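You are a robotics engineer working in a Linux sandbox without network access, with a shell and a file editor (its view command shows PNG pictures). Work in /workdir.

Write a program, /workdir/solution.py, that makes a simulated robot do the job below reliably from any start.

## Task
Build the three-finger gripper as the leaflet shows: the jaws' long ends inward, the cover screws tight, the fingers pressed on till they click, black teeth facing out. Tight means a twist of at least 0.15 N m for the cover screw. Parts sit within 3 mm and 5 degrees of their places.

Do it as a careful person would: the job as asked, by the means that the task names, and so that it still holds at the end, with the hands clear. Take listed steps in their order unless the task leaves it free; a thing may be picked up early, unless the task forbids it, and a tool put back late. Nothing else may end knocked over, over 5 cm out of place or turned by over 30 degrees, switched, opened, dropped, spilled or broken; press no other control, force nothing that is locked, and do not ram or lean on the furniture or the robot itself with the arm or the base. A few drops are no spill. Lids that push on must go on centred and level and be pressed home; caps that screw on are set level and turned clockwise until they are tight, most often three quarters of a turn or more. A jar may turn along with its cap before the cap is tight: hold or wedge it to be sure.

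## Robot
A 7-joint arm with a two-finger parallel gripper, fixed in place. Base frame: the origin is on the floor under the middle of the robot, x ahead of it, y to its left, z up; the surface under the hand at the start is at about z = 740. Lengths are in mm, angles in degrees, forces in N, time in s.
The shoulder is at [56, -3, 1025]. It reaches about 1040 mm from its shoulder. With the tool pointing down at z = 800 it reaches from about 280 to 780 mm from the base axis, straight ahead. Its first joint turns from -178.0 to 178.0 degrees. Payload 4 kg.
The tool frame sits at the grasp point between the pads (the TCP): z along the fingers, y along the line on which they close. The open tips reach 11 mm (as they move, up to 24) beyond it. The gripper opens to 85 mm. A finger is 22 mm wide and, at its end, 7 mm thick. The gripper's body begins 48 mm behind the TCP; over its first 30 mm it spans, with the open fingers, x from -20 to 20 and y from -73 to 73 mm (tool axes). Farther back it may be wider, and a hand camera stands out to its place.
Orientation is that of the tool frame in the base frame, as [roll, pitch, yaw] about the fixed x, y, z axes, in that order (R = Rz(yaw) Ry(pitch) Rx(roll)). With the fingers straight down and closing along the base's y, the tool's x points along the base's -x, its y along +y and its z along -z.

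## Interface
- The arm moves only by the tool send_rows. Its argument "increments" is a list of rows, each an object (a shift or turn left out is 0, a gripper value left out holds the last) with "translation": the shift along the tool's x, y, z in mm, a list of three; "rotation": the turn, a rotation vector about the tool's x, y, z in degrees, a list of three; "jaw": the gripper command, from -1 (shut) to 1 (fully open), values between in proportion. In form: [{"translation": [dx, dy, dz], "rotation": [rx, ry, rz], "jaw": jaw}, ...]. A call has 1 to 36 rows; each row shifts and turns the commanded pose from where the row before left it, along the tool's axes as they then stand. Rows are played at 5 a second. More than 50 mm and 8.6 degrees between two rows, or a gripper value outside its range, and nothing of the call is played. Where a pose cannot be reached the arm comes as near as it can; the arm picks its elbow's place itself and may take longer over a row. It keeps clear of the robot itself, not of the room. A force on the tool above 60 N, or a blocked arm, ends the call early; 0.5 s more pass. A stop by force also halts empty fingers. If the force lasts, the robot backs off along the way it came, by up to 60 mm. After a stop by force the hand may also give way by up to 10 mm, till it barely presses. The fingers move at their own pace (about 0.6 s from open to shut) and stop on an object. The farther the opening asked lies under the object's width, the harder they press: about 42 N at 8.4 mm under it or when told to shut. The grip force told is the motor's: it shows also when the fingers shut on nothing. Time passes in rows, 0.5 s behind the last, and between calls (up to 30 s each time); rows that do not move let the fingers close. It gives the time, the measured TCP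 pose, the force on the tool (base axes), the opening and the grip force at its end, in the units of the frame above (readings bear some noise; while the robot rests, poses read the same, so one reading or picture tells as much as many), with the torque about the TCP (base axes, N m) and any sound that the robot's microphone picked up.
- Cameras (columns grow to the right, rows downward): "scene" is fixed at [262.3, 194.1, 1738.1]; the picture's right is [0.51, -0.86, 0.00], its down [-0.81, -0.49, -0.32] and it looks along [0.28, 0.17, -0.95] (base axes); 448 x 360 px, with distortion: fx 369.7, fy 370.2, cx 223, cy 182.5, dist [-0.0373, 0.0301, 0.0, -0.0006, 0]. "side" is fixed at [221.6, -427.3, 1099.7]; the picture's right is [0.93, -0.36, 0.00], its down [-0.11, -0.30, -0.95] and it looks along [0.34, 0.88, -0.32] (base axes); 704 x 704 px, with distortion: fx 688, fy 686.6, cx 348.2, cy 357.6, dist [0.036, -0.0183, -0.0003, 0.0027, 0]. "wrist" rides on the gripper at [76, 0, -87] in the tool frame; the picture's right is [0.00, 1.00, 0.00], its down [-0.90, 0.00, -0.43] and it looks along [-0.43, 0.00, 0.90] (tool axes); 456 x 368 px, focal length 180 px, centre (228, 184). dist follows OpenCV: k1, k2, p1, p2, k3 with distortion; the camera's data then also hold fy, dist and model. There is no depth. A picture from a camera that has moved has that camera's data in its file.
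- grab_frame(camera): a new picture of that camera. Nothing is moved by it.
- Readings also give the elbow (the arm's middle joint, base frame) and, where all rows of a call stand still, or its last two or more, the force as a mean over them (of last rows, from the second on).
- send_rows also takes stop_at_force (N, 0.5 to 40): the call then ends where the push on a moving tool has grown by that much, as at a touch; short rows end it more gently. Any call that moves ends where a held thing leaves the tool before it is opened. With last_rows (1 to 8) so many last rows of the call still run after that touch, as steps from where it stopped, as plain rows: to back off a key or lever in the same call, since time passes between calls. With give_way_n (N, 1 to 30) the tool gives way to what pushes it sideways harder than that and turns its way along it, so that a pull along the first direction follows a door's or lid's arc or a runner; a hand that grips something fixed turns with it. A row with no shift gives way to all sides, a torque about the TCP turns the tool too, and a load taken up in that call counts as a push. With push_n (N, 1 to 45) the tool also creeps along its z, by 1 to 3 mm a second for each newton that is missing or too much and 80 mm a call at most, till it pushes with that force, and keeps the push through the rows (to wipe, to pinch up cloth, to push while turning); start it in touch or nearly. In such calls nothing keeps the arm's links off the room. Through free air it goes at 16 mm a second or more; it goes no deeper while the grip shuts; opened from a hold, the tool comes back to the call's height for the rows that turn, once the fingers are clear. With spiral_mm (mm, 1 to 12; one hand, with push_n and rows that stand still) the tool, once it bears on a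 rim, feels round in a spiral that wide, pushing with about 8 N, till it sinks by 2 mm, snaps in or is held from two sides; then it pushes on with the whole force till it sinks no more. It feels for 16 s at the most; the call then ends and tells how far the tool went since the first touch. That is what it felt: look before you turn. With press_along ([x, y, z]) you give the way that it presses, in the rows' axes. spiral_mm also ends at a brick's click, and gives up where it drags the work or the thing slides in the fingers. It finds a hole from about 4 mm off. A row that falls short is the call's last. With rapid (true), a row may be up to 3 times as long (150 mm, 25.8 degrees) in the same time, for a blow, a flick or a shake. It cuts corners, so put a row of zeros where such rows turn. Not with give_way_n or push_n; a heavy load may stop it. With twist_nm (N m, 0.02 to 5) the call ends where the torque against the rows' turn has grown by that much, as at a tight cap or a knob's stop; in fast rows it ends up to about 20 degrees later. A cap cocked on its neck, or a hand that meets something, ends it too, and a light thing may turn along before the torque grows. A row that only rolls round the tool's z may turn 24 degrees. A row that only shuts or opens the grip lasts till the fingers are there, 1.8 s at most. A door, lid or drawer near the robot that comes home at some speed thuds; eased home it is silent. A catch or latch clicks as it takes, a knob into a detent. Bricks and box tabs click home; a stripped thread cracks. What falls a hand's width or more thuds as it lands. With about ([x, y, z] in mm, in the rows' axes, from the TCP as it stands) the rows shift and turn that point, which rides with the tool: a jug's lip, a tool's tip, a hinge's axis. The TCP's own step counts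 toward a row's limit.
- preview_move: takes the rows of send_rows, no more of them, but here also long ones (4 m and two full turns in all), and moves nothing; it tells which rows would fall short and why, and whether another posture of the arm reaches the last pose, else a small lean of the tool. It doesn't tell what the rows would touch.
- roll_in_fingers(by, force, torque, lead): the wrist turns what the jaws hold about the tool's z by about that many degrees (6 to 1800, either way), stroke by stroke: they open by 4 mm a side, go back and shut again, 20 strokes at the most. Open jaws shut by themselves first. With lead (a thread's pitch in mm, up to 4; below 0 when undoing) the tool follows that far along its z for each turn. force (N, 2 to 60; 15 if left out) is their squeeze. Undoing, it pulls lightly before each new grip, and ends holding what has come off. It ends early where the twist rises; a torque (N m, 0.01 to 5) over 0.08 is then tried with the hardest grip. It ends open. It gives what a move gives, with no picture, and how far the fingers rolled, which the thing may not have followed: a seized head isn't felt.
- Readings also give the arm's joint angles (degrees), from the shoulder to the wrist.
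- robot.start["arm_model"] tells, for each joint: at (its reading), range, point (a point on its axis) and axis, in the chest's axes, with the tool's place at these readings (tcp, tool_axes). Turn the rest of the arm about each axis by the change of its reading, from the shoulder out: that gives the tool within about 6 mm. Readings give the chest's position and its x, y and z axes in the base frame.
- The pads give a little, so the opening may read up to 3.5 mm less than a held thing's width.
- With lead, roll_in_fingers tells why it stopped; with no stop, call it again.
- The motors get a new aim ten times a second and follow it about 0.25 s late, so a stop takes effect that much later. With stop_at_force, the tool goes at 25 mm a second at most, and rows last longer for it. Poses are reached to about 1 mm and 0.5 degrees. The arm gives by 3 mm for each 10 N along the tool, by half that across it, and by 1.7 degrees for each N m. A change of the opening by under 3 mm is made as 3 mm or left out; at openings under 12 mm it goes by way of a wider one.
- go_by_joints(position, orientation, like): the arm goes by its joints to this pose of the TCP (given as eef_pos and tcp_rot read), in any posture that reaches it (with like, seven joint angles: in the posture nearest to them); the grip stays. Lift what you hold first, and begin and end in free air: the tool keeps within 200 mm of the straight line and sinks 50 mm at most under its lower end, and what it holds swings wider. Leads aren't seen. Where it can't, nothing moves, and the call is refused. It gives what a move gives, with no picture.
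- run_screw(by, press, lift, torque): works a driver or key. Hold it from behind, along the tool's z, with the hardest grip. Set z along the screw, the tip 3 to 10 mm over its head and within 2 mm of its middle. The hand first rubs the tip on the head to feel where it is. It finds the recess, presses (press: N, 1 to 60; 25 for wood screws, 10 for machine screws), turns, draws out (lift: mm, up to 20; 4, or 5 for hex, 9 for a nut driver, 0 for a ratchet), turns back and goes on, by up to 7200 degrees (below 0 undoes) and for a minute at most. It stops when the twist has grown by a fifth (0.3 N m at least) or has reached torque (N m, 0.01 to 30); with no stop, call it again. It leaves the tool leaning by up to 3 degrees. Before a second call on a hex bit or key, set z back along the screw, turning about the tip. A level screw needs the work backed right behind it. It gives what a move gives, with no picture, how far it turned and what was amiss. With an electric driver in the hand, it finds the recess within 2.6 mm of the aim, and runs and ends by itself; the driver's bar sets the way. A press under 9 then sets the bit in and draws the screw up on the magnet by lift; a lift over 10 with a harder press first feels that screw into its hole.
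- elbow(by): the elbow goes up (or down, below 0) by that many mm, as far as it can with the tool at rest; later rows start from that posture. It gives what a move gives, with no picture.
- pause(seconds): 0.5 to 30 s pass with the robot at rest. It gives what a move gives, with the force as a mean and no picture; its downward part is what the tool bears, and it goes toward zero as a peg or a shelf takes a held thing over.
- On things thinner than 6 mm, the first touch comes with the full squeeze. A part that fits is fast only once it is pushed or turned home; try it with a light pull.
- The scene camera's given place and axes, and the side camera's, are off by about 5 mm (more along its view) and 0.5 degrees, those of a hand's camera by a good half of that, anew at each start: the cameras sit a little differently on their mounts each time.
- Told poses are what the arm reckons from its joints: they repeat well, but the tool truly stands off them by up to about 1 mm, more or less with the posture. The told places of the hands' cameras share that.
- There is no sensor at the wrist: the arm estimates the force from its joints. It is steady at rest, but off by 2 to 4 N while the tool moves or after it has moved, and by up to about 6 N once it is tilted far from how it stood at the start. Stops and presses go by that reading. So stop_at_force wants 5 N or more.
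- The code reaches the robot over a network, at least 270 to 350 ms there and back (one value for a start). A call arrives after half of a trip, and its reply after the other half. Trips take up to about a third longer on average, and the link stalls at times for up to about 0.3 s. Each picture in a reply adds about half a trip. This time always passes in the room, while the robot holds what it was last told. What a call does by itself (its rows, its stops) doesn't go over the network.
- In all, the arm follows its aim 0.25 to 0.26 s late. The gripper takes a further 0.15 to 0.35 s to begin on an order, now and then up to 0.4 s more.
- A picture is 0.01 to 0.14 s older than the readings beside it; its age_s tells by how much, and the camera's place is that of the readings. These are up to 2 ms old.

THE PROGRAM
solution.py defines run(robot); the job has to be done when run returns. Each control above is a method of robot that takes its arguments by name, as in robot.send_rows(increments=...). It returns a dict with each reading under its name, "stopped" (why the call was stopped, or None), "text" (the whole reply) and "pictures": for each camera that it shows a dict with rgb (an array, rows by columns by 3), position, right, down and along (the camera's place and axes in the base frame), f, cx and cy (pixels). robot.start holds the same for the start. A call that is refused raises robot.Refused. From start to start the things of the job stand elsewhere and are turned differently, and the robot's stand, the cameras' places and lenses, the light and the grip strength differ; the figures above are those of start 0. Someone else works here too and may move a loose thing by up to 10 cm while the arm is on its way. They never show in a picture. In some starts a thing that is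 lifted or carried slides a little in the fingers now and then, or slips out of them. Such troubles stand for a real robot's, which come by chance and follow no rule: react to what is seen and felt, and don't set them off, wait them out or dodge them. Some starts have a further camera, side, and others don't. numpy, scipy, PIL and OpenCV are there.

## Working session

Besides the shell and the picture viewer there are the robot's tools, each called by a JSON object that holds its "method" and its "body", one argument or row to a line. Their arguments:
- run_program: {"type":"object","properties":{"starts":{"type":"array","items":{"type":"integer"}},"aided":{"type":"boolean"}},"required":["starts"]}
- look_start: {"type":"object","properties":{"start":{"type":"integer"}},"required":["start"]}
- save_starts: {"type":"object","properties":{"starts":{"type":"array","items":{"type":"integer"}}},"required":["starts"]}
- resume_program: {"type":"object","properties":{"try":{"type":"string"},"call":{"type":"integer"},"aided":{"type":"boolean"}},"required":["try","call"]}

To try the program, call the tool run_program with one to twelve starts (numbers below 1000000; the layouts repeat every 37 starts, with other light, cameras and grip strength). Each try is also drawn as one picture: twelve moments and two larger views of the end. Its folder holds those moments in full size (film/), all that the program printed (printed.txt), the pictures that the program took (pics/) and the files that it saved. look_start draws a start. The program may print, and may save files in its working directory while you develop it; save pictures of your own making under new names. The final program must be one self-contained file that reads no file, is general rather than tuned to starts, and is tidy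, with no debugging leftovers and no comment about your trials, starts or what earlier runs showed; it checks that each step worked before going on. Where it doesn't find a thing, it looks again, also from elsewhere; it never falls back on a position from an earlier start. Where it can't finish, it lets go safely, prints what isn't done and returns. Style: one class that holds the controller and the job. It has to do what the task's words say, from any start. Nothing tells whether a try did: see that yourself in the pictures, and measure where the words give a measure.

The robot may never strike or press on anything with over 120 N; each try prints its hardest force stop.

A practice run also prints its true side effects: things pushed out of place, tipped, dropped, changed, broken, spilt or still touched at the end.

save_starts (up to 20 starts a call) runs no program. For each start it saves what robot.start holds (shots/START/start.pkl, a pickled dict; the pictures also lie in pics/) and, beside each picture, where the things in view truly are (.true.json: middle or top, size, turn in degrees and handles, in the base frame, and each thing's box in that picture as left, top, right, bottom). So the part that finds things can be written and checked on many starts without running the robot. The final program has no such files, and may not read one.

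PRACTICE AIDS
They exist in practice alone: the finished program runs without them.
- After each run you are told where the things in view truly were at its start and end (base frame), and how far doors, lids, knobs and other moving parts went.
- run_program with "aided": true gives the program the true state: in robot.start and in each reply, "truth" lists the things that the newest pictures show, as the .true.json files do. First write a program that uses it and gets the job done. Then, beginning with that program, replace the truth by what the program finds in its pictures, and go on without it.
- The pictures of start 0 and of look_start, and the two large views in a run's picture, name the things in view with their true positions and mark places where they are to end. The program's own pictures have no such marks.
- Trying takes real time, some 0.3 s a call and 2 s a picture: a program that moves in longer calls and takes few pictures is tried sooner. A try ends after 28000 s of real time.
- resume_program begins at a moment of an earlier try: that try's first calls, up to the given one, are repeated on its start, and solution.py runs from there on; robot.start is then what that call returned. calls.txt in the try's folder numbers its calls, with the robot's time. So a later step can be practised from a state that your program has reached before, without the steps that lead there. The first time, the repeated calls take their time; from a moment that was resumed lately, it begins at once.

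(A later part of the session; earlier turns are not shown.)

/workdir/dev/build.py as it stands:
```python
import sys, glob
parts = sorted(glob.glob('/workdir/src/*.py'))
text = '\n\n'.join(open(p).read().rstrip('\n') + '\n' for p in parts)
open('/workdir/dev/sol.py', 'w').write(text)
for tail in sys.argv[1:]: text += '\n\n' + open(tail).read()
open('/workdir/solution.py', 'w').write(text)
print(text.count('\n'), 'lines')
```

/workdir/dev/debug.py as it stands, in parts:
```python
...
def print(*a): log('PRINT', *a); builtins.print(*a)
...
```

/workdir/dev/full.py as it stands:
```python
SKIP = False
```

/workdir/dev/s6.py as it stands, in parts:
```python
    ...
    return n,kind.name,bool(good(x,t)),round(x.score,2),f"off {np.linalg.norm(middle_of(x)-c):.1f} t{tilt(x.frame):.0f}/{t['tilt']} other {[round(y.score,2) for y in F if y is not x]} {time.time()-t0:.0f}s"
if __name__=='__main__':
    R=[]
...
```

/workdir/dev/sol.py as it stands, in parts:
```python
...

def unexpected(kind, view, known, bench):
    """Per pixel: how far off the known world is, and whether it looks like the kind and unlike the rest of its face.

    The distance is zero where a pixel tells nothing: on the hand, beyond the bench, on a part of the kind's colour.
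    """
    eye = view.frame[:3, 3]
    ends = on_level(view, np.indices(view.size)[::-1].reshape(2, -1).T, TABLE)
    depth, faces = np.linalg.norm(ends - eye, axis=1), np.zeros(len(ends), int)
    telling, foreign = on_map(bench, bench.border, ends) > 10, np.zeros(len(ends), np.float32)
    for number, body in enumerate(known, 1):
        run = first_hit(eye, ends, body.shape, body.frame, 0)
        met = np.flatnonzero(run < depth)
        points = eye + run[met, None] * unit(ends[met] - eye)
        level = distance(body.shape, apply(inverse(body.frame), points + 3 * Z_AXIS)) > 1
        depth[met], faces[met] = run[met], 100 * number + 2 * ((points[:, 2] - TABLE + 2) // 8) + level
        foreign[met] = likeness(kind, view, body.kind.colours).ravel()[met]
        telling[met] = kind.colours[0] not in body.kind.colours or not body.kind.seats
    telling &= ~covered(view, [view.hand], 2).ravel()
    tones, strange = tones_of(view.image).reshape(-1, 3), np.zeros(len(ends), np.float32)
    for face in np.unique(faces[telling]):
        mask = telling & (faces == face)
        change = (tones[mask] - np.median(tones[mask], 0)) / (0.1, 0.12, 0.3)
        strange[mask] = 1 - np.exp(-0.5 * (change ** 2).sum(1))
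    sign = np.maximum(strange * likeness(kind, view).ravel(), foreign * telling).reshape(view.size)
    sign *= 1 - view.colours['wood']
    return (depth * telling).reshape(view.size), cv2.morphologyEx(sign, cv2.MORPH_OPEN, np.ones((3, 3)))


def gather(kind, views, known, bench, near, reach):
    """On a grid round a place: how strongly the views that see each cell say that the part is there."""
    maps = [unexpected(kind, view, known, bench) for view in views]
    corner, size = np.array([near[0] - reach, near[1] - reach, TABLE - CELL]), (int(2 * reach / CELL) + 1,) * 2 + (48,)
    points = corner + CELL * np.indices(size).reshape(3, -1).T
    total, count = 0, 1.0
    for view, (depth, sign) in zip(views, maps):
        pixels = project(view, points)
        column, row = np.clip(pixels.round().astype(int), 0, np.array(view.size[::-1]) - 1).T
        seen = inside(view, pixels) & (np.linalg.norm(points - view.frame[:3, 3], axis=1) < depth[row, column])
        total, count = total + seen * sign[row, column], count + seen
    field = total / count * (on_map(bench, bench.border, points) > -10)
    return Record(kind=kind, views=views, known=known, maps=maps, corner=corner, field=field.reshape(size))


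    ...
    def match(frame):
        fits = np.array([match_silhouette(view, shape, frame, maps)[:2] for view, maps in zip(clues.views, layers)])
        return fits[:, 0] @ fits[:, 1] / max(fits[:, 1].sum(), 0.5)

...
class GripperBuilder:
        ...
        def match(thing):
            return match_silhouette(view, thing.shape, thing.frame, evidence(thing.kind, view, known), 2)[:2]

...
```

View /workdir/view/a.png

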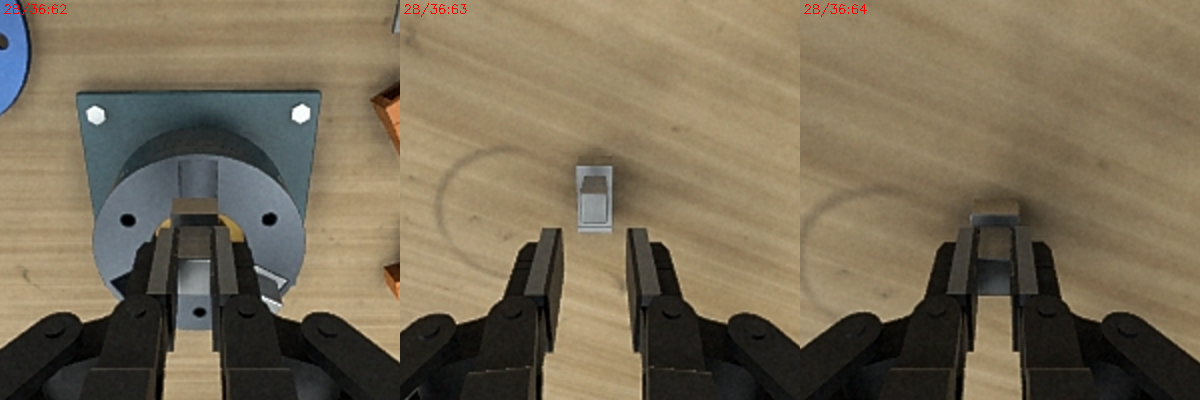

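```bash
cd /workdir/dev && cat /tmp/bash_jobs.1000/038c3d21b0c8/stdout | tail -12; cat > ins.py <<'E'
import re,glob,sys,collections,numpy as np
N=collections.Counter(); 
for f in sorted(sum((glob.glob(f'/workdir/runs/{int(r):03d}_*/log.txt') for r in sys.argv[1:]),[])):
    L=open(f).read().split('\n')
    for i,l in enumerate(L):
        if l.startswith('INSERT'):
            kind=l.split(' [')[0][7:]; j=i+1
            while j<len(L) and not re.match(r'PICK|SEARCH|RECOVER|TIGHTEN|FEEL|TESTDROP',L[j]): j+=1
            B=L[i:j]
            if not any('refit housing' in b for b in B): continue
            N[kind]+=1; sp=[k for k,b in enumerate(B) if 'spiral' in b]
            if sp:
                z0=float(re.findall(r'\[([^\]]*)\]',l)[1].split()[2]); k=sp[0]
                z=lambda b: float(re.findall(r'\[([^\]]*)\]',b)[0].split()[2])
                g=[b for b in B if 'grip check' in b][0]
                print(f.split('/')[3],i+1,kind,'before %.1f after %.1f'%(z(B[k-1])-z0,z(B[k])-z0),'FAIL' if any('go home' in b for b in B) else '',re.sub(' +',' ',g[g.index('shift'):g.index('turn')]+g[g.index('err'):] if 'err' in g else ''), re.sub(' +',' ',B[k][B[k].index('{\'the tool'):]) if 'the tool went' in B[k] else '')
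print(N)
E
python3 ins.py 23 24 25 28
```

```text
[(array([409.36, 367.87, 768.  ]), np.float32(0.7622905))]
12 piston False 0.56 off 3.7 t0/0 other [] 7s
15 jaw False 0.3 off 6.2 t97/75 other [] 32s
17 jaw False 0.16 off 23.6 t130/114 other [] 19s
21 screw False 0.39 off 31.3 t97/23 other [np.float32(0.33)] 21s
30 jaw False 0.19 off 51.1 t131/0 other [np.float32(0.13)] 31s
32 screw False 0.46 off 1.9 t22/0 other [np.float32(0.29)] 19s
33 screw True 0.51 off 0.8 t175/180 other [np.float32(0.36)] 22s
38 screw False 0.65 off 2.3 t84/76 other [np.float64(0.13)] 12s
46 cone True 0.53 off 0.5 t2/0 other [np.float64(0.07)] 17s
51 screw False 0.4 off 32.6 t138/180 other [np.float32(0.35)] 20s
52 screw True 0.53 off 0.9 t75/77 other [np.float32(0.34)] 22s
023_start1 458 jaw before 15.9 after 1.9  shift [-0.1 -0.1 2.8] err[ 0.1 -0.2 -0.7] {'the tool went since the first touch': [0.3, 0.8, -13.9]}
023_start11 593 jaw before 13.9 after 0.1  shift [0.1 0.1 0. ] err[ 0.3 -0.3 -0.2] {'the tool went since the first touch': [-0.3, -2.0, -14.0]}
023_start13 482 jaw before 13.3 after -0.8  shift [0.1 0. 0. ] err[ 0.6 -1.9 -0.8] {'the tool went since the first touch': [-1.0, -1.5, -14.0]}
023_start25 303 jaw before 14.1 after 0.0  shift [-0. -0.1 0. ] err[ 1.1 -0.8 0.2] {'the tool went since the first touch': [-1.4, 1.0, -14.0]}
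023_start25 443 jaw before 14.3 after 0.4  shift [-0.1 -0.2 -0.5] err[-0.6 -1.5 1.1] {'the tool went since the first touch': [-1.9, 0.6, -14.0]}
023_start25 1409 finger before 12.7 after 1.8  shift [-0.1 -0.2 -0. ] err[-0.2 -0.7 0.6] {'the tool went since the first touch': [0.1, 1.3, -11.1]}
023_start8 531 jaw before 15.2 after 1.3  shift [-0.7 -0. 1.7] err[-0.7 -0.3 -0.9] {'the tool went since the first touch': [0.2, 0.7, -13.8]}
025_start12 722 finger before 14.3 after 1.6  shift [ 0.5 -0.2 0.2] err[ 1.2 0.4 -0.3] {'the tool went since the first touch': [0.2, 0.2, -12.5]}
025_start2 721 finger before 12.2 after 1.3  shift [0.1 0.1 0. ] err[-0.6 -0.1 -0.3] {'the tool went since the first touch': [0.1, 0.1, -10.9]}
025_start20 1057 finger before 13.0 after 2.1  shift [-0.1 -0.1 -0. ] err[-0.3 -0.7 0.7] {'the tool went since the first touch': [-0.3, 0.5, -10.9]}
025_start27 221 jaw before 14.4 after 0.2  shift [-0.9 0.2 1.6] err[ 0.2 -0.7 -1.3] {'the tool went since the first touch': [-1.6, -1.3, -14.0]}
025_start5 172 jaw before 14.0 after 0.2  shift [-1.1 0.2 1.5] err[-0.7 0.4 -1.1] {'the tool went since the first touch': [-2.1, 1.3, -13.9]}
025_start5 739 finger before 11.6 after 1.4  shift [-0.2 -0. -0. ] err[-0.8 -0.3 -0.7] {'the tool went since the first touch': [-0.5, -1.3, 0.0]}
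028_start0 70 piston before 14.9 after -0.9  shift [0. 0.1 0. ] err[-1.9 -1.1 -0.7] {'the tool went since the first touch': [-1.1, -1.0, -15.8]}
028_start10 154 piston before 15.5 after -0.1  shift [0. 0.1 0. ] err[-2. -0.7 0.2] {'the tool went since the first touch': [-1.2, -0.2, -15.8]}
028_start10 377 jaw before 13.6 after 0.0  shift [-0.5 0. 2. ] err[-1.3 -0.5 -2.2] {'the tool went since the first touch': [-2.6, -1.0, -13.6]}
028_start10 1918 finger before 12.5 after 1.6  shift [-0.2 0.1 -0. ] err[-1.2 0.1 -0.3] {'the tool went since the first touch': [0.1, -1.6, -11.0]}
028_start23 173 piston before 15.4 after -0.1  shift [-0.1 -0. -0. ] err[-2. -0.5 -0.1] {'the tool went since the first touch': [-0.8, -0.1, -15.4]}
028_start23 759 jaw before 30.0 after 26.1 FAIL shift [-0.2 -0.1 2.4] err[-0.1 -1.4 0.6] {'the tool went since the first touch': [-8.5, -1.7, -4.1]}
028_start23 794 jaw before 12.3 after -1.7  shift [-0. -0.1 -0. ] err[-0.1 -0.3 -0.4] {'the tool went since the first touch': [2.1, 3.4, -14.0]}
028_start23 1252 jaw before 14.3 after 0.2  shift [0.2 0. 0.3] err[-0.6 0. -0.5] {'the tool went since the first touch': [-1.1, -1.1, -13.9]}
028_start23 2158 finger before 13.1 after 0.7  shift [ 0.4 0.1 -0.8] err[ 0.1 -1.4 0.2] {'the tool went since the first touch': [-1.6, -1.2, -12.4]}
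028_start36 453 jaw before 3.3 after 2.7 FAIL shift [ 0. -0.1 0. ] err[0.1 0.4 0.3] {'the tool went since the first touch': [0.8, -1.1, -0.7]}
028_start36 545 jaw before 19.8 after 5.6 FAIL shift [-0.5 0.2 2.1] err[-0.8 -0.1 -0.7] {'the tool went since the first touch': [-0.1, 0.6, -0.8]}
028_start7 225 jaw before 13.1 after -0.1  shift [0. 0. 0.] err[-0.2 1. 0.5] {'the tool went since the first touch': [-0.4, -1.1, -0.2]}
Counter({'jaw': 85, 'screw': 74, 'finger': 72, 'piston': 30, 'gland ring': 29, 'cone': 29, 'cover': 25})
```

```bash
cd /workdir/dev; cat > s7.py <<'E'
import sol,re
src=open('/workdir/runs/028_start10/solution.py').read()
i=src.index('def unexpected('); j=src.index('def gather(')
exec(src[i:j],vars(sol))
from s6 import *
if __name__=='__main__':
    for r in Pool(2).imap(job,[12,15,17,21,30,32,33,38,46,51,52]): print(*r,flush=True)
E
OMP_NUM_THREADS=1 timeout 500 python3 s7.py
```

```text
12 piston False 0.56 off 3.7 t0/0 other [] 8s
15 jaw False 0.3 off 6.2 t97/75 other [] 32s
17 jaw False 0.16 off 23.6 t130/114 other [] 19s
21 screw False 0.39 off 31.3 t97/23 other [np.float32(0.33)] 21s
30 jaw False 0.19 off 51.1 t131/0 other [np.float32(0.13)] 30s
32 screw False 0.46 off 1.9 t22/0 other [np.float32(0.29)] 19s
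33 screw True 0.51 off 0.8 t175/180 other [np.float32(0.36)] 21s
38 screw False 0.65 off 2.3 t84/76 other [np.float64(0.13)] 12s
46 cone True 0.53 off 0.5 t2/0 other [np.float64(0.08)] 16s
51 screw False 0.4 off 32.6 t138/180 other [np.float32(0.35)] 20s
52 screw True 0.53 off 0.9 t75/77 other [np.float32(0.34)] 21s
```

```bash
cd /workdir/dev && python3 build.py full.py debug.py
```

```text
1739 lines
```

{"method": "run_program", "body": {
  "starts": [40,41,43,53,54,56,65,71,50,68,48,38],
  "aided": true
}}

```text
start 40: the program ran to its end; ended at 1685 s after 816 calls; force stops 0; side effects: none; picture: runs/029_start40/film.png
truly, at the start (base frame, mm): gripper piston middle [636.0, -8.0, 772.0], turned 46.0 degrees; bronze gland ring middle [442.0, 70.0, 744.0], turned 69.0 degrees; wedge cone middle [446.0, 413.0, 747.0], turned 11.0 degrees; gripper cover middle [743.0, 364.0, 750.0], turned 15.0 degrees; base jaw middle [719.0, 49.0, 757.0], turned 100.0 degrees; base jaw middle [569.0, -66.0, 757.0], turned 67.0 degrees; base jaw middle [623.0, -159.0, 757.0], turned -123.0 degrees; gripper finger middle [684.0, -310.0, 750.0], turned 75.0 degrees; cover screw middle [700.0, -58.0, 773.0], turned -90.0 degrees; gripper finger middle [561.0, -2.0, 750.0], turned -75.0 degrees; cover screw middle [700.0, -94.0, 773.0], turned -90.0 degrees; gripper finger middle [397.0, -147.0, 750.0], turned 146.0 degrees; cover screw middle [700.0, -130.0, 773.0], turned -90.0 degrees; yellow t-handle hex key middle [700.0, -192.0, 800.0], turned -180.0 degrees
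truly, at the end (base frame, mm): gripper piston middle [575.0, 100.0, 804.0], turned 61.0 degrees; bronze gland ring middle [575.0, 100.0, 794.0], turned 68.0 degrees; wedge cone middle [575.0, 100.0, 804.0], turned -21.0 degrees; gripper cover middle [575.0, 100.0, 822.0], turned 30.0 degrees; base jaw middle [557.0, 69.0, 815.0], turned -120.0 degrees; base jaw middle [611.0, 101.0, 815.0], turned 0.0 degrees; base jaw middle [557.0, 131.0, 815.0], turned 121.0 degrees; gripper finger middle [554.0, 137.0, 846.0], turned 121.0 degrees; cover screw middle [597.0, 138.0, 815.0], turned -120.0 degrees; gripper finger middle [554.0, 64.0, 846.0], turned -120.0 degrees; cover screw middle [531.0, 100.0, 815.0], turned -91.0 degrees; gripper finger middle [617.0, 101.0, 846.0], turned 0.0 degrees; cover screw middle [597.0, 62.0, 815.0], turned -46.0 degrees; yellow t-handle hex key middle [700.0, -192.0, 800.0], turned -180.0 degrees; gripper leaflet middle [877.0, 20.0, 873.0], turned -94.0 degrees
The gripper is built.

start 41: the program ran to its end; ended at 2109 s after 976 calls; force stops 0; side effects: none; picture: runs/029_start41/film.png
truly, at the start (base frame, mm): gripper piston middle [621.0, 401.0, 772.0], turned 166.0 degrees; bronze gland ring middle [442.0, 238.0, 744.0], turned 125.0 degrees; wedge cone middle [397.0, 348.0, 747.0], turned 79.0 degrees; gripper cover middle [624.0, 248.0, 750.0], turned 109.0 degrees; base jaw middle [444.0, -91.0, 757.0], turned 157.0 degrees; base jaw middle [452.0, -196.0, 757.0], turned 124.0 degrees; base jaw middle [597.0, -381.0, 757.0], turned -144.0 degrees; gripper finger middle [612.0, -196.0, 750.0], turned -169.0 degrees; cover screw middle [700.0, -158.0, 773.0], turned -90.0 degrees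; gripper finger middle [746.0, 103.0, 750.0], turned -26.0 degrees; cover screw middle [700.0, -194.0, 773.0], turned -90.0 degrees; gripper finger middle [441.0, -307.0, 750.0], turned 169.0 degrees; cover screw middle [700.0, -230.0, 773.0], turned -90.0 degrees
truly, at the end (base frame, mm): gripper piston middle [575.0, 0.0, 804.0], turned 136.0 degrees; bronze gland ring middle [575.0, 0.0, 794.0], turned 98.0 degrees; wedge cone middle [575.0, 0.0, 804.0], turned 98.0 degrees; gripper cover middle [576.0, 0.0, 822.0], turned 30.0 degrees; base jaw middle [557.0, 31.0, 815.0], turned 120.0 degrees; base jaw middle [611.0, 1.0, 815.0], turned 0.0 degrees; base jaw middle [558.0, -31.0, 815.0], turned -120.0 degrees; gripper finger middle [554.0, -36.0, 846.0], turned -120.0 degrees; cover screw middle [531.0, 0.0, 815.0], turned -113.0 degrees; gripper finger middle [554.0, 37.0, 846.0], turned 120.0 degrees; cover screw middle [597.0, 38.0, 815.0], turned -117.0 degrees; gripper finger middle [617.0, 1.0, 846.0], turned 0.0 degrees; cover screw middle [597.0, -38.0, 815.0], turned -71.0 degrees; gripper leaflet middle [901.0, 20.0, 873.0], turned -87.0 degrees; yellow t-handle hex key middle [700.0, -292.0, 800.0], turned -180.0 degrees
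Setback: the part slipped out of the fingers.
Setback: the arm does not reach a pose.
Setback: the arm does not reach a pose.
Setback: the arm does not reach a pose.
Setback: the part slipped out of the fingers.
Setback: the part slipped out of the fingers.
The gripper is built.

start 43: the program ran to its end; ended at 1617 s after 796 calls; force stops 0; side effects: none; picture: runs/029_start43/film.png
truly, at the start (base frame, mm): gripper piston middle [381.0, 424.0, 772.0], turned -85.0 degrees; bronze gland ring middle [454.0, 641.0, 744.0], turned -144.0 degrees; wedge cone middle [482.0, 426.0, 747.0], turned -115.0 degrees; gripper cover middle [634.0, 550.0, 750.0], turned -45.0 degrees; base jaw middle [669.0, 253.0, 757.0], turned -86.0 degrees; base jaw middle [602.0, 95.0, 757.0], turned 71.0 degrees; base jaw middle [430.0, 253.0, 757.0], turned -24.0 degrees; gripper finger middle [579.0, 405.0, 750.0], turned 59.0 degrees; cover screw middle [700.0, 142.0, 773.0], turned -90.0 degrees; gripper finger middle [526.0, 29.0, 750.0], turned 104.0 degrees; cover screw middle [700.0, 106.0, 773.0], turned -90.0 degrees; gripper finger middle [446.0, 110.0, 750.0], turned -78.0 degrees; cover screw middle [700.0, 70.0, 773.0], turned -90.0 degrees; yellow t-handle hex key middle [700.0, 8.0, 800.0], turned 180.0 degrees
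truly, at the end (base frame, mm): gripper piston middle [575.0, 300.0, 804.0], turned -100.0 degrees; bronze gland ring middle [575.0, 300.0, 794.0], turned 173.0 degrees; wedge cone middle [575.0, 301.0, 804.0], turned -127.0 degrees; gripper cover middle [575.0, 300.0, 822.0], turned -90.0 degrees; base jaw middle [558.0, 270.0, 815.0], turned -120.0 degrees; base jaw middle [557.0, 331.0, 815.0], turned 120.0 degrees; base jaw middle [611.0, 300.0, 815.0], turned 0.0 degrees; gripper finger middle [554.0, 337.0, 846.0], turned 120.0 degrees; cover screw middle [597.0, 338.0, 815.0], turned -62.0 degrees; gripper finger middle [555.0, 265.0, 846.0], turned -120.0 degrees; cover screw middle [531.0, 300.0, 815.0], turned -78.0 degrees; gripper finger middle [617.0, 300.0, 846.0], turned 0.0 degrees; cover screw middle [597.0, 262.0, 815.0], turned -137.0 degrees; gripper leaflet middle [874.0, 191.0, 873.0], turned -84.0 degrees; yellow t-handle hex key middle [700.0, 8.0, 800.0], turned 180.0 degrees
The gripper is built.

start 53: the program ran to its end; ended at 1436 s after 712 calls; force stops 0; side effects: none; picture: runs/029_start53/film.png
truly, at the start (base frame, mm): gripper piston middle [594.0, 188.0, 772.0], turned 135.0 degrees; bronze gland ring middle [473.0, 433.0, 744.0], turned 81.0 degrees; wedge cone middle [725.0, 388.0, 747.0], turned 147.0 degrees; gripper cover middle [611.0, 518.0, 750.0], turned -4.0 degrees; base jaw middle [389.0, 108.0, 757.0], turned -108.0 degrees; base jaw middle [508.0, -14.0, 757.0], turned -92.0 degrees; base jaw middle [492.0, 64.0, 757.0], turned 66.0 degrees; gripper finger middle [856.0, 94.0, 750.0], turned -85.0 degrees; cover screw middle [700.0, 142.0, 773.0], turned -90.0 degrees; gripper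 finger middle [487.0, 135.0, 750.0], turned -6.0 degrees; cover screw middle [700.0, 106.0, 773.0], turned -90.0 degrees; gripper finger middle [476.0, 233.0, 750.0], turned 37.0 degrees; cover screw middle [700.0, 70.0, 773.0], turned -90.0 degrees
truly, at the end (base frame, mm): gripper piston middle [575.0, 300.0, 804.0], turned 150.0 degrees; bronze gland ring middle [575.0, 300.0, 794.0], turned 68.0 degrees; wedge cone middle [575.0, 300.0, 804.0], turned 146.0 degrees; gripper cover middle [576.0, 300.0, 822.0], turned 30.0 degrees; base jaw middle [557.0, 269.0, 815.0], turned -120.0 degrees; base jaw middle [557.0, 331.0, 815.0], turned 120.0 degrees; base jaw middle [611.0, 300.0, 815.0], turned 0.0 degrees; gripper finger middle [554.0, 263.0, 846.0], turned -120.0 degrees; cover screw middle [597.0, 338.0, 815.0], turned -137.0 degrees; gripper finger middle [617.0, 300.0, 846.0], turned 0.0 degrees; cover screw middle [531.0, 300.0, 815.0], turned -77.0 degrees; gripper finger middle [554.0, 337.0, 846.0], turned 120.0 degrees; cover screw middle [597.0, 262.0, 815.0], turned -138.0 degrees; yellow t-handle hex key middle [700.0, 8.0, 800.0], turned 180.0 degrees; gripper leaflet middle [913.0, 340.0, 873.0], turned -86.0 degrees
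The gripper is built.

start 54: the program ran to its end; ended at 1621 s after 781 calls; force stops 0; side effects: none; picture: runs/029_start54/film.png
truly, at the start (base frame, mm): gripper piston middle [439.0, 372.0, 772.0], turned 60.0 degrees; bronze gland ring middle [673.0, 430.0, 744.0], turned -72.0 degrees; wedge cone middle [500.0, 561.0, 747.0], turned -16.0 degrees; gripper cover middle [626.0, 570.0, 750.0], turned -60.0 degrees; base jaw middle [588.0, 337.0, 757.0], turned -72.0 degrees; base jaw middle [405.0, -1.0, 757.0], turned 13.0 degrees; base jaw middle [504.0, -53.0, 757.0], turned 96.0 degrees; gripper finger middle [778.0, 16.0, 750.0], turned 152.0 degrees; cover screw middle [700.0, 42.0, 773.0], turned -90.0 degrees; gripper finger middle [613.0, 3.0, 750.0], turned 10.0 degrees; cover screw middle [700.0, 6.0, 773.0], turned -90.0 degrees; gripper finger middle [555.0, 100.0, 750.0], turned 144.0 degrees; cover screw middle [700.0, -30.0, 773.0], turned -90.0 degrees; yellow t-handle hex key middle [700.0, -92.0, 800.0], turned -180.0 degrees
truly, at the end (base frame, mm): gripper piston middle [575.0, 200.0, 804.0], turned 30.0 degrees; bronze gland ring middle [575.0, 200.0, 794.0], turned -85.0 degrees; wedge cone middle [575.0, 200.0, 804.0], turned -77.0 degrees; gripper cover middle [575.0, 199.0, 822.0], turned -90.0 degrees; base jaw middle [558.0, 170.0, 815.0], turned -120.0 degrees; base jaw middle [610.0, 200.0, 815.0], turned 0.0 degrees; base jaw middle [557.0, 232.0, 815.0], turned 120.0 degrees; gripper finger middle [554.0, 164.0, 846.0], turned -121.0 degrees; cover screw middle [597.0, 238.0, 815.0], turned -66.0 degrees; gripper finger middle [617.0, 200.0, 846.0], turned 0.0 degrees; cover screw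 middle [531.0, 200.0, 815.0], turned -86.0 degrees; gripper finger middle [554.0, 237.0, 846.0], turned 120.0 degrees; cover screw middle [597.0, 162.0, 815.0], turned -139.0 degrees; yellow t-handle hex key middle [700.0, -92.0, 800.0], turned -180.0 degrees; gripper leaflet middle [889.0, 301.0, 873.0], turned -95.0 degrees
The gripper is built.

start 56: the program ran to its end; ended at 1678 s after 808 calls; force stops 0; side effects: none; picture: runs/029_start56/film.png
truly, at the start (base frame, mm): gripper piston middle [703.0, 404.0, 772.0], turned -5.0 degrees; bronze gland ring middle [413.0, 211.0, 744.0], turned -79.0 degrees; wedge cone middle [408.0, 495.0, 747.0], turned -42.0 degrees; gripper cover middle [652.0, 561.0, 750.0], turned 140.0 degrees; base jaw middle [736.0, 168.0, 757.0], turned 37.0 degrees; base jaw middle [437.0, 150.0, 757.0], turned 164.0 degrees; base jaw middle [473.0, 0.0, 757.0], turned 61.0 degrees; gripper finger middle [577.0, 103.0, 750.0], turned 99.0 degrees; cover screw middle [700.0, 42.0, 773.0], turned -90.0 degrees; gripper finger middle [541.0, -118.0, 750.0], turned 139.0 degrees; cover screw middle [700.0, 6.0, 773.0], turned -90.0 degrees; gripper finger middle [381.0, -93.0, 750.0], turned -22.0 degrees; cover screw middle [700.0, -30.0, 773.0], turned -90.0 degrees
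truly, at the end (base frame, mm): gripper piston middle [575.0, 200.0, 804.0], turned -6.0 degrees; bronze gland ring middle [575.0, 200.0, 794.0], turned -112.0 degrees; wedge cone middle [575.0, 200.0, 804.0], turned -45.0 degrees; gripper cover middle [574.0, 200.0, 822.0], turned 150.0 degrees; base jaw middle [558.0, 230.0, 815.0], turned 120.0 degrees; base jaw middle [558.0, 169.0, 815.0], turned -120.0 degrees; base jaw middle [610.0, 200.0, 815.0], turned 0.0 degrees; gripper finger middle [617.0, 200.0, 846.0], turned 0.0 degrees; cover screw middle [597.0, 238.0, 815.0], turned -106.0 degrees; gripper finger middle [554.0, 164.0, 846.0], turned -120.0 degrees; cover screw middle [531.0, 200.0, 815.0], turned -76.0 degrees; gripper finger middle [555.0, 236.0, 846.0], turned 120.0 degrees; cover screw middle [597.0, 162.0, 815.0], turned -135.0 degrees; yellow t-handle hex key middle [700.0, -92.0, 800.0], turned 180.0 degrees; gripper leaflet middle [907.0, 301.0, 873.0], turned -90.0 degrees
The gripper is built.

start 65: the program ran to its end; ended at 1503 s after 736 calls; force stops 0; side effects: none; picture: runs/029_start65/film.png
truly, at the start (base frame, mm): gripper piston middle [356.0, 429.0, 772.0], turned 35.0 degrees; bronze gland ring middle [448.0, 318.0, 744.0], turned 90.0 degrees; wedge cone middle [506.0, 435.0, 747.0], turned 48.0 degrees; gripper cover middle [673.0, 411.0, 750.0], turned -55.0 degrees; base jaw middle [632.0, 15.0, 757.0], turned 164.0 degrees; base jaw middle [556.0, -202.0, 757.0], turned -83.0 degrees; base jaw middle [688.0, 135.0, 757.0], turned 102.0 degrees; gripper finger middle [689.0, 243.0, 750.0], turned 14.0 degrees; cover screw middle [700.0, 42.0, 773.0], turned -90.0 degrees; gripper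 finger middle [737.0, 144.0, 750.0], turned -173.0 degrees; cover screw middle [700.0, 6.0, 773.0], turned -90.0 degrees; gripper finger middle [372.0, -59.0, 750.0], turned -112.0 degrees; cover screw middle [700.0, -30.0, 773.0], turned -90.0 degrees; yellow t-handle hex key middle [700.0, -92.0, 800.0], turned -180.0 degrees
truly, at the end (base frame, mm): gripper piston middle [575.0, 200.0, 804.0], turned 5.0 degrees; bronze gland ring middle [574.0, 200.0, 794.0], turned 75.0 degrees; wedge cone middle [575.0, 200.0, 804.0], turned 15.0 degrees; gripper cover middle [575.0, 201.0, 822.0], turned -90.0 degrees; base jaw middle [557.0, 169.0, 815.0], turned -120.0 degrees; base jaw middle [557.0, 231.0, 815.0], turned 120.0 degrees; base jaw middle [610.0, 201.0, 815.0], turned 0.0 degrees; gripper finger middle [617.0, 201.0, 846.0], turned 0.0 degrees; cover screw middle [597.0, 238.0, 815.0], turned -65.0 degrees; gripper finger middle [554.0, 164.0, 846.0], turned -120.0 degrees; cover screw middle [531.0, 200.0, 815.0], turned -91.0 degrees; gripper finger middle [554.0, 237.0, 846.0], turned 120.0 degrees; cover screw middle [597.0, 162.0, 815.0], turned -140.0 degrees; gripper leaflet middle [877.0, 88.0, 873.0], turned -90.0 degrees; yellow t-handle hex key middle [700.0, -92.0, 800.0], turned -180.0 degrees
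The gripper is built.

start 71: the program ran to its end; ended at 1959 s after 917 calls; force stops 0; side effects: none; picture: runs/029_start71/film.png
truly, at the start (base frame, mm): gripper piston middle [507.0, 537.0, 772.0], turned -150.0 degrees; bronze gland ring middle [443.0, 671.0, 744.0], turned 81.0 degrees; wedge cone middle [635.0, 618.0, 747.0], turned -140.0 degrees; gripper cover middle [422.0, 330.0, 750.0], turned 61.0 degrees; base jaw middle [810.0, 145.0, 757.0], turned 57.0 degrees; base jaw middle [319.0, 132.0, 757.0], turned -76.0 degrees; base jaw middle [526.0, -48.0, 757.0], turned 90.0 degrees; gripper finger middle [442.0, 187.0, 750.0], turned 73.0 degrees; cover screw middle [700.0, 142.0, 773.0], turned -90.0 degrees; gripper finger middle [342.0, 203.0, 750.0], turned -104.0 degrees; cover screw middle [700.0, 106.0, 773.0], turned -90.0 degrees; gripper finger middle [514.0, 112.0, 750.0], turned -153.0 degrees; cover screw middle [700.0, 70.0, 773.0], turned -90.0 degrees; yellow t-handle hex key middle [700.0, 8.0, 800.0], turned -180.0 degrees
truly, at the end (base frame, mm): gripper piston middle [575.0, 301.0, 804.0], turned -160.0 degrees; bronze gland ring middle [575.0, 300.0, 794.0], turned 85.0 degrees; wedge cone middle [575.0, 301.0, 804.0], turned -142.0 degrees; gripper cover middle [575.0, 300.0, 822.0], turned 30.0 degrees; base jaw middle [557.0, 332.0, 815.0], turned 120.0 degrees; base jaw middle [611.0, 301.0, 815.0], turned 0.0 degrees; base jaw middle [558.0, 271.0, 815.0], turned -120.0 degrees; gripper finger middle [554.0, 337.0, 846.0], turned 120.0 degrees; cover screw middle [597.0, 338.0, 815.0], turned -129.0 degrees; gripper finger middle [617.0, 301.0, 846.0], turned 0.0 degrees; cover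 screw middle [531.0, 300.0, 815.0], turned -84.0 degrees; gripper finger middle [555.0, 265.0, 846.0], turned -120.0 degrees; cover screw middle [597.0, 262.0, 815.0], turned -143.0 degrees; gripper leaflet middle [846.0, 429.0, 873.0], turned -77.0 degrees; yellow t-handle hex key middle [700.0, 8.0, 800.0], turned -180.0 degrees
Setback: the part slipped out of the fingers.
Setback: the part slipped out of the fingers.
Setback: the finger does not go home.
Setback: the part slipped out of the fingers.
Setback: the part slipped out of the fingers.
The gripper is built.

start 50: the program ran to its end; ended at 1657 s after 782 calls; force stops 0; side effects: none; picture: runs/029_start50/film.png
truly, at the start (base frame, mm): gripper piston middle [414.0, 348.0, 772.0], turned -98.0 degrees; bronze gland ring middle [449.0, 237.0, 744.0], turned 91.0 degrees; wedge cone middle [529.0, 420.0, 747.0], turned 170.0 degrees; gripper cover middle [683.0, 404.0, 750.0], turned -131.0 degrees; base jaw middle [533.0, -195.0, 757.0], turned 99.0 degrees; base jaw middle [514.0, 143.0, 757.0], turned 82.0 degrees; base jaw middle [621.0, 72.0, 757.0], turned -125.0 degrees; gripper finger middle [536.0, -27.0, 750.0], turned -73.0 degrees; cover screw middle [750.0, 42.0, 773.0], turned -90.0 degrees; gripper finger middle [720.0, 127.0, 750.0], turned 177.0 degrees; cover screw middle [750.0, 6.0, 773.0], turned -90.0 degrees; gripper finger middle [716.0, -46.0, 750.0], turned 45.0 degrees; cover screw middle [750.0, -30.0, 773.0], turned -90.0 degrees
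truly, at the end (base frame, mm): gripper piston middle [625.0, 200.0, 804.0], turned -82.0 degrees; bronze gland ring middle [625.0, 201.0, 794.0], turned 77.0 degrees; wedge cone middle [625.0, 200.0, 804.0], turned 142.0 degrees; gripper cover middle [625.0, 200.0, 822.0], turned -90.0 degrees; base jaw middle [607.0, 231.0, 815.0], turned 120.0 degrees; base jaw middle [661.0, 201.0, 815.0], turned 0.0 degrees; base jaw middle [608.0, 169.0, 815.0], turned -120.0 degrees; gripper finger middle [667.0, 201.0, 846.0], turned 0.0 degrees; cover screw middle [647.0, 238.0, 815.0], turned -92.0 degrees; gripper finger middle [604.0, 237.0, 846.0], turned 120.0 degrees; cover screw middle [581.0, 200.0, 815.0], turned -125.0 degrees; gripper finger middle [604.0, 164.0, 846.0], turned -120.0 degrees; cover screw middle [647.0, 162.0, 815.0], turned -18.0 degrees; yellow t-handle hex key middle [750.0, -92.0, 800.0], turned -180.0 degrees; gripper leaflet middle [954.0, 192.0, 873.0], turned -94.0 degrees
The gripper is built.

start 68: the program ran to its end; ended at 1649 s after 811 calls; force stops 0; side effects: none; picture: runs/029_start68/film.png
truly, at the start (base frame, mm): gripper piston middle [681.0, 149.0, 772.0], turned 0.0 degrees; bronze gland ring middle [384.0, 301.0, 744.0], turned -59.0 degrees; wedge cone middle [472.0, 161.0, 747.0], turned 170.0 degrees; gripper cover middle [636.0, 415.0, 750.0], turned -174.0 degrees; base jaw middle [734.0, -197.0, 757.0], turned 157.0 degrees; base jaw middle [587.0, -76.0, 757.0], turned -21.0 degrees; base jaw middle [423.0, 106.0, 757.0], turned 8.0 degrees; gripper finger middle [746.0, 59.0, 750.0], turned 80.0 degrees; cover screw middle [700.0, 42.0, 773.0], turned -90.0 degrees; gripper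 finger middle [685.0, 241.0, 750.0], turned 49.0 degrees; cover screw middle [700.0, 6.0, 773.0], turned -90.0 degrees; gripper finger middle [436.0, -163.0, 750.0], turned 73.0 degrees; cover screw middle [700.0, -30.0, 773.0], turned -90.0 degrees; yellow t-handle hex key middle [700.0, -92.0, 800.0], turned -180.0 degrees
truly, at the end (base frame, mm): gripper piston middle [575.0, 200.0, 804.0], turned 45.0 degrees; bronze gland ring middle [575.0, 201.0, 794.0], turned -73.0 degrees; wedge cone middle [575.0, 200.0, 804.0], turned -172.0 degrees; gripper cover middle [576.0, 200.0, 822.0], turned 150.0 degrees; base jaw middle [558.0, 170.0, 815.0], turned -120.0 degrees; base jaw middle [558.0, 230.0, 815.0], turned 120.0 degrees; base jaw middle [611.0, 200.0, 815.0], turned 0.0 degrees; gripper finger middle [617.0, 200.0, 846.0], turned 0.0 degrees; cover screw middle [597.0, 238.0, 815.0], turned -70.0 degrees; gripper finger middle [555.0, 236.0, 846.0], turned 120.0 degrees; cover screw middle [531.0, 200.0, 815.0], turned -96.0 degrees; gripper finger middle [555.0, 164.0, 846.0], turned -120.0 degrees; cover screw middle [597.0, 162.0, 815.0], turned -143.0 degrees; gripper leaflet middle [905.0, 185.0, 873.0], turned -92.0 degrees; yellow t-handle hex key middle [700.0, -92.0, 800.0], turned -180.0 degrees
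The gripper is built.

start 48: the program ran to its end; ended at 1525 s after 752 calls; force stops 0; side effects: none; picture: runs/029_start48/film.png
truly, at the start (base frame, mm): gripper piston middle [416.0, 241.0, 772.0], turned 59.0 degrees; bronze gland ring middle [346.0, 384.0, 744.0], turned -171.0 degrees; wedge cone middle [690.0, 364.0, 747.0], turned 97.0 degrees; gripper cover middle [590.0, 476.0, 750.0], turned 177.0 degrees; base jaw middle [482.0, 297.0, 757.0], turned 102.0 degrees; base jaw middle [823.0, 38.0, 757.0], turned 2.0 degrees; base jaw middle [523.0, 26.0, 757.0], turned 101.0 degrees; gripper finger middle [519.0, 162.0, 750.0], turned 68.0 degrees; cover screw middle [700.0, 142.0, 773.0], turned -90.0 degrees; gripper finger middle [655.0, 161.0, 750.0], turned 60.0 degrees; cover screw middle [700.0, 106.0, 773.0], turned -90.0 degrees; gripper finger middle [724.0, 253.0, 750.0], turned -46.0 degrees; cover screw middle [700.0, 70.0, 773.0], turned -90.0 degrees; yellow t-handle hex key middle [700.0, 8.0, 800.0], turned -180.0 degrees
truly, at the end (base frame, mm): gripper piston middle [575.0, 300.0, 804.0], turned 56.0 degrees; bronze gland ring middle [575.0, 300.0, 794.0], turned -146.0 degrees; wedge cone middle [575.0, 300.0, 804.0], turned 98.0 degrees; gripper cover middle [575.0, 300.0, 822.0], turned 150.0 degrees; base jaw middle [557.0, 332.0, 815.0], turned 120.0 degrees; base jaw middle [611.0, 301.0, 815.0], turned 0.0 degrees; base jaw middle [557.0, 270.0, 815.0], turned -120.0 degrees; gripper finger middle [617.0, 301.0, 846.0], turned 0.0 degrees; cover screw middle [597.0, 338.0, 815.0], turned -74.0 degrees; gripper finger middle [554.0, 337.0, 846.0], turned 120.0 degrees; cover screw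 middle [531.0, 300.0, 815.0], turned -75.0 degrees; gripper finger middle [554.0, 264.0, 846.0], turned -120.0 degrees; cover screw middle [597.0, 262.0, 815.0], turned -136.0 degrees; gripper leaflet middle [873.0, 319.0, 873.0], turned -89.0 degrees; yellow t-handle hex key middle [700.0, 8.0, 800.0], turned -180.0 degrees
Setback: the part slipped out of the fingers.
Setback: the part slipped out of the fingers.
The gripper is built.

start 38: the program ran to its end; ended at 1528 s after 749 calls; force stops 0; side effects: none; picture: runs/029_start38/film.png
truly, at the start (base frame, mm): gripper piston middle [416.0, 384.0, 772.0], turned 8.0 degrees; bronze gland ring middle [403.0, 157.0, 744.0], turned 166.0 degrees; wedge cone middle [552.0, 339.0, 747.0], turned 170.0 degrees; gripper cover middle [668.0, 466.0, 750.0], turned -85.0 degrees; base jaw middle [797.0, -142.0, 757.0], turned 17.0 degrees; base jaw middle [601.0, -188.0, 757.0], turned -180.0 degrees; base jaw middle [437.0, 72.0, 757.0], turned -71.0 degrees; gripper finger middle [513.0, 11.0, 750.0], turned 110.0 degrees; cover screw middle [700.0, -58.0, 773.0], turned -90.0 degrees; gripper finger middle [689.0, 36.0, 750.0], turned -79.0 degrees; cover screw middle [700.0, -94.0, 773.0], turned -90.0 degrees; gripper finger middle [666.0, 158.0, 750.0], turned -152.0 degrees; cover screw middle [700.0, -130.0, 773.0], turned -90.0 degrees
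truly, at the end (base frame, mm): gripper piston middle [575.0, 100.0, 804.0], turned -23.0 degrees; bronze gland ring middle [575.0, 100.0, 794.0], turned 158.0 degrees; wedge cone middle [575.0, 100.0, 804.0], turned 158.0 degrees; gripper cover middle [575.0, 101.0, 822.0], turned -90.0 degrees; base jaw middle [558.0, 131.0, 815.0], turned 120.0 degrees; base jaw middle [557.0, 70.0, 815.0], turned -120.0 degrees; base jaw middle [611.0, 100.0, 815.0], turned 0.0 degrees; gripper finger middle [554.0, 136.0, 846.0], turned 120.0 degrees; cover screw middle [597.0, 138.0, 815.0], turned -91.0 degrees; gripper finger middle [617.0, 100.0, 846.0], turned 0.0 degrees; cover screw middle [531.0, 100.0, 815.0], turned -92.0 degrees; gripper finger middle [554.0, 64.0, 846.0], turned -120.0 degrees; cover screw middle [597.0, 62.0, 815.0], turned -64.0 degrees; gripper leaflet middle [907.0, 113.0, 873.0], turned -86.0 degrees; yellow t-handle hex key middle [700.0, -192.0, 800.0], turned -180.0 degrees
The gripper is built.
```

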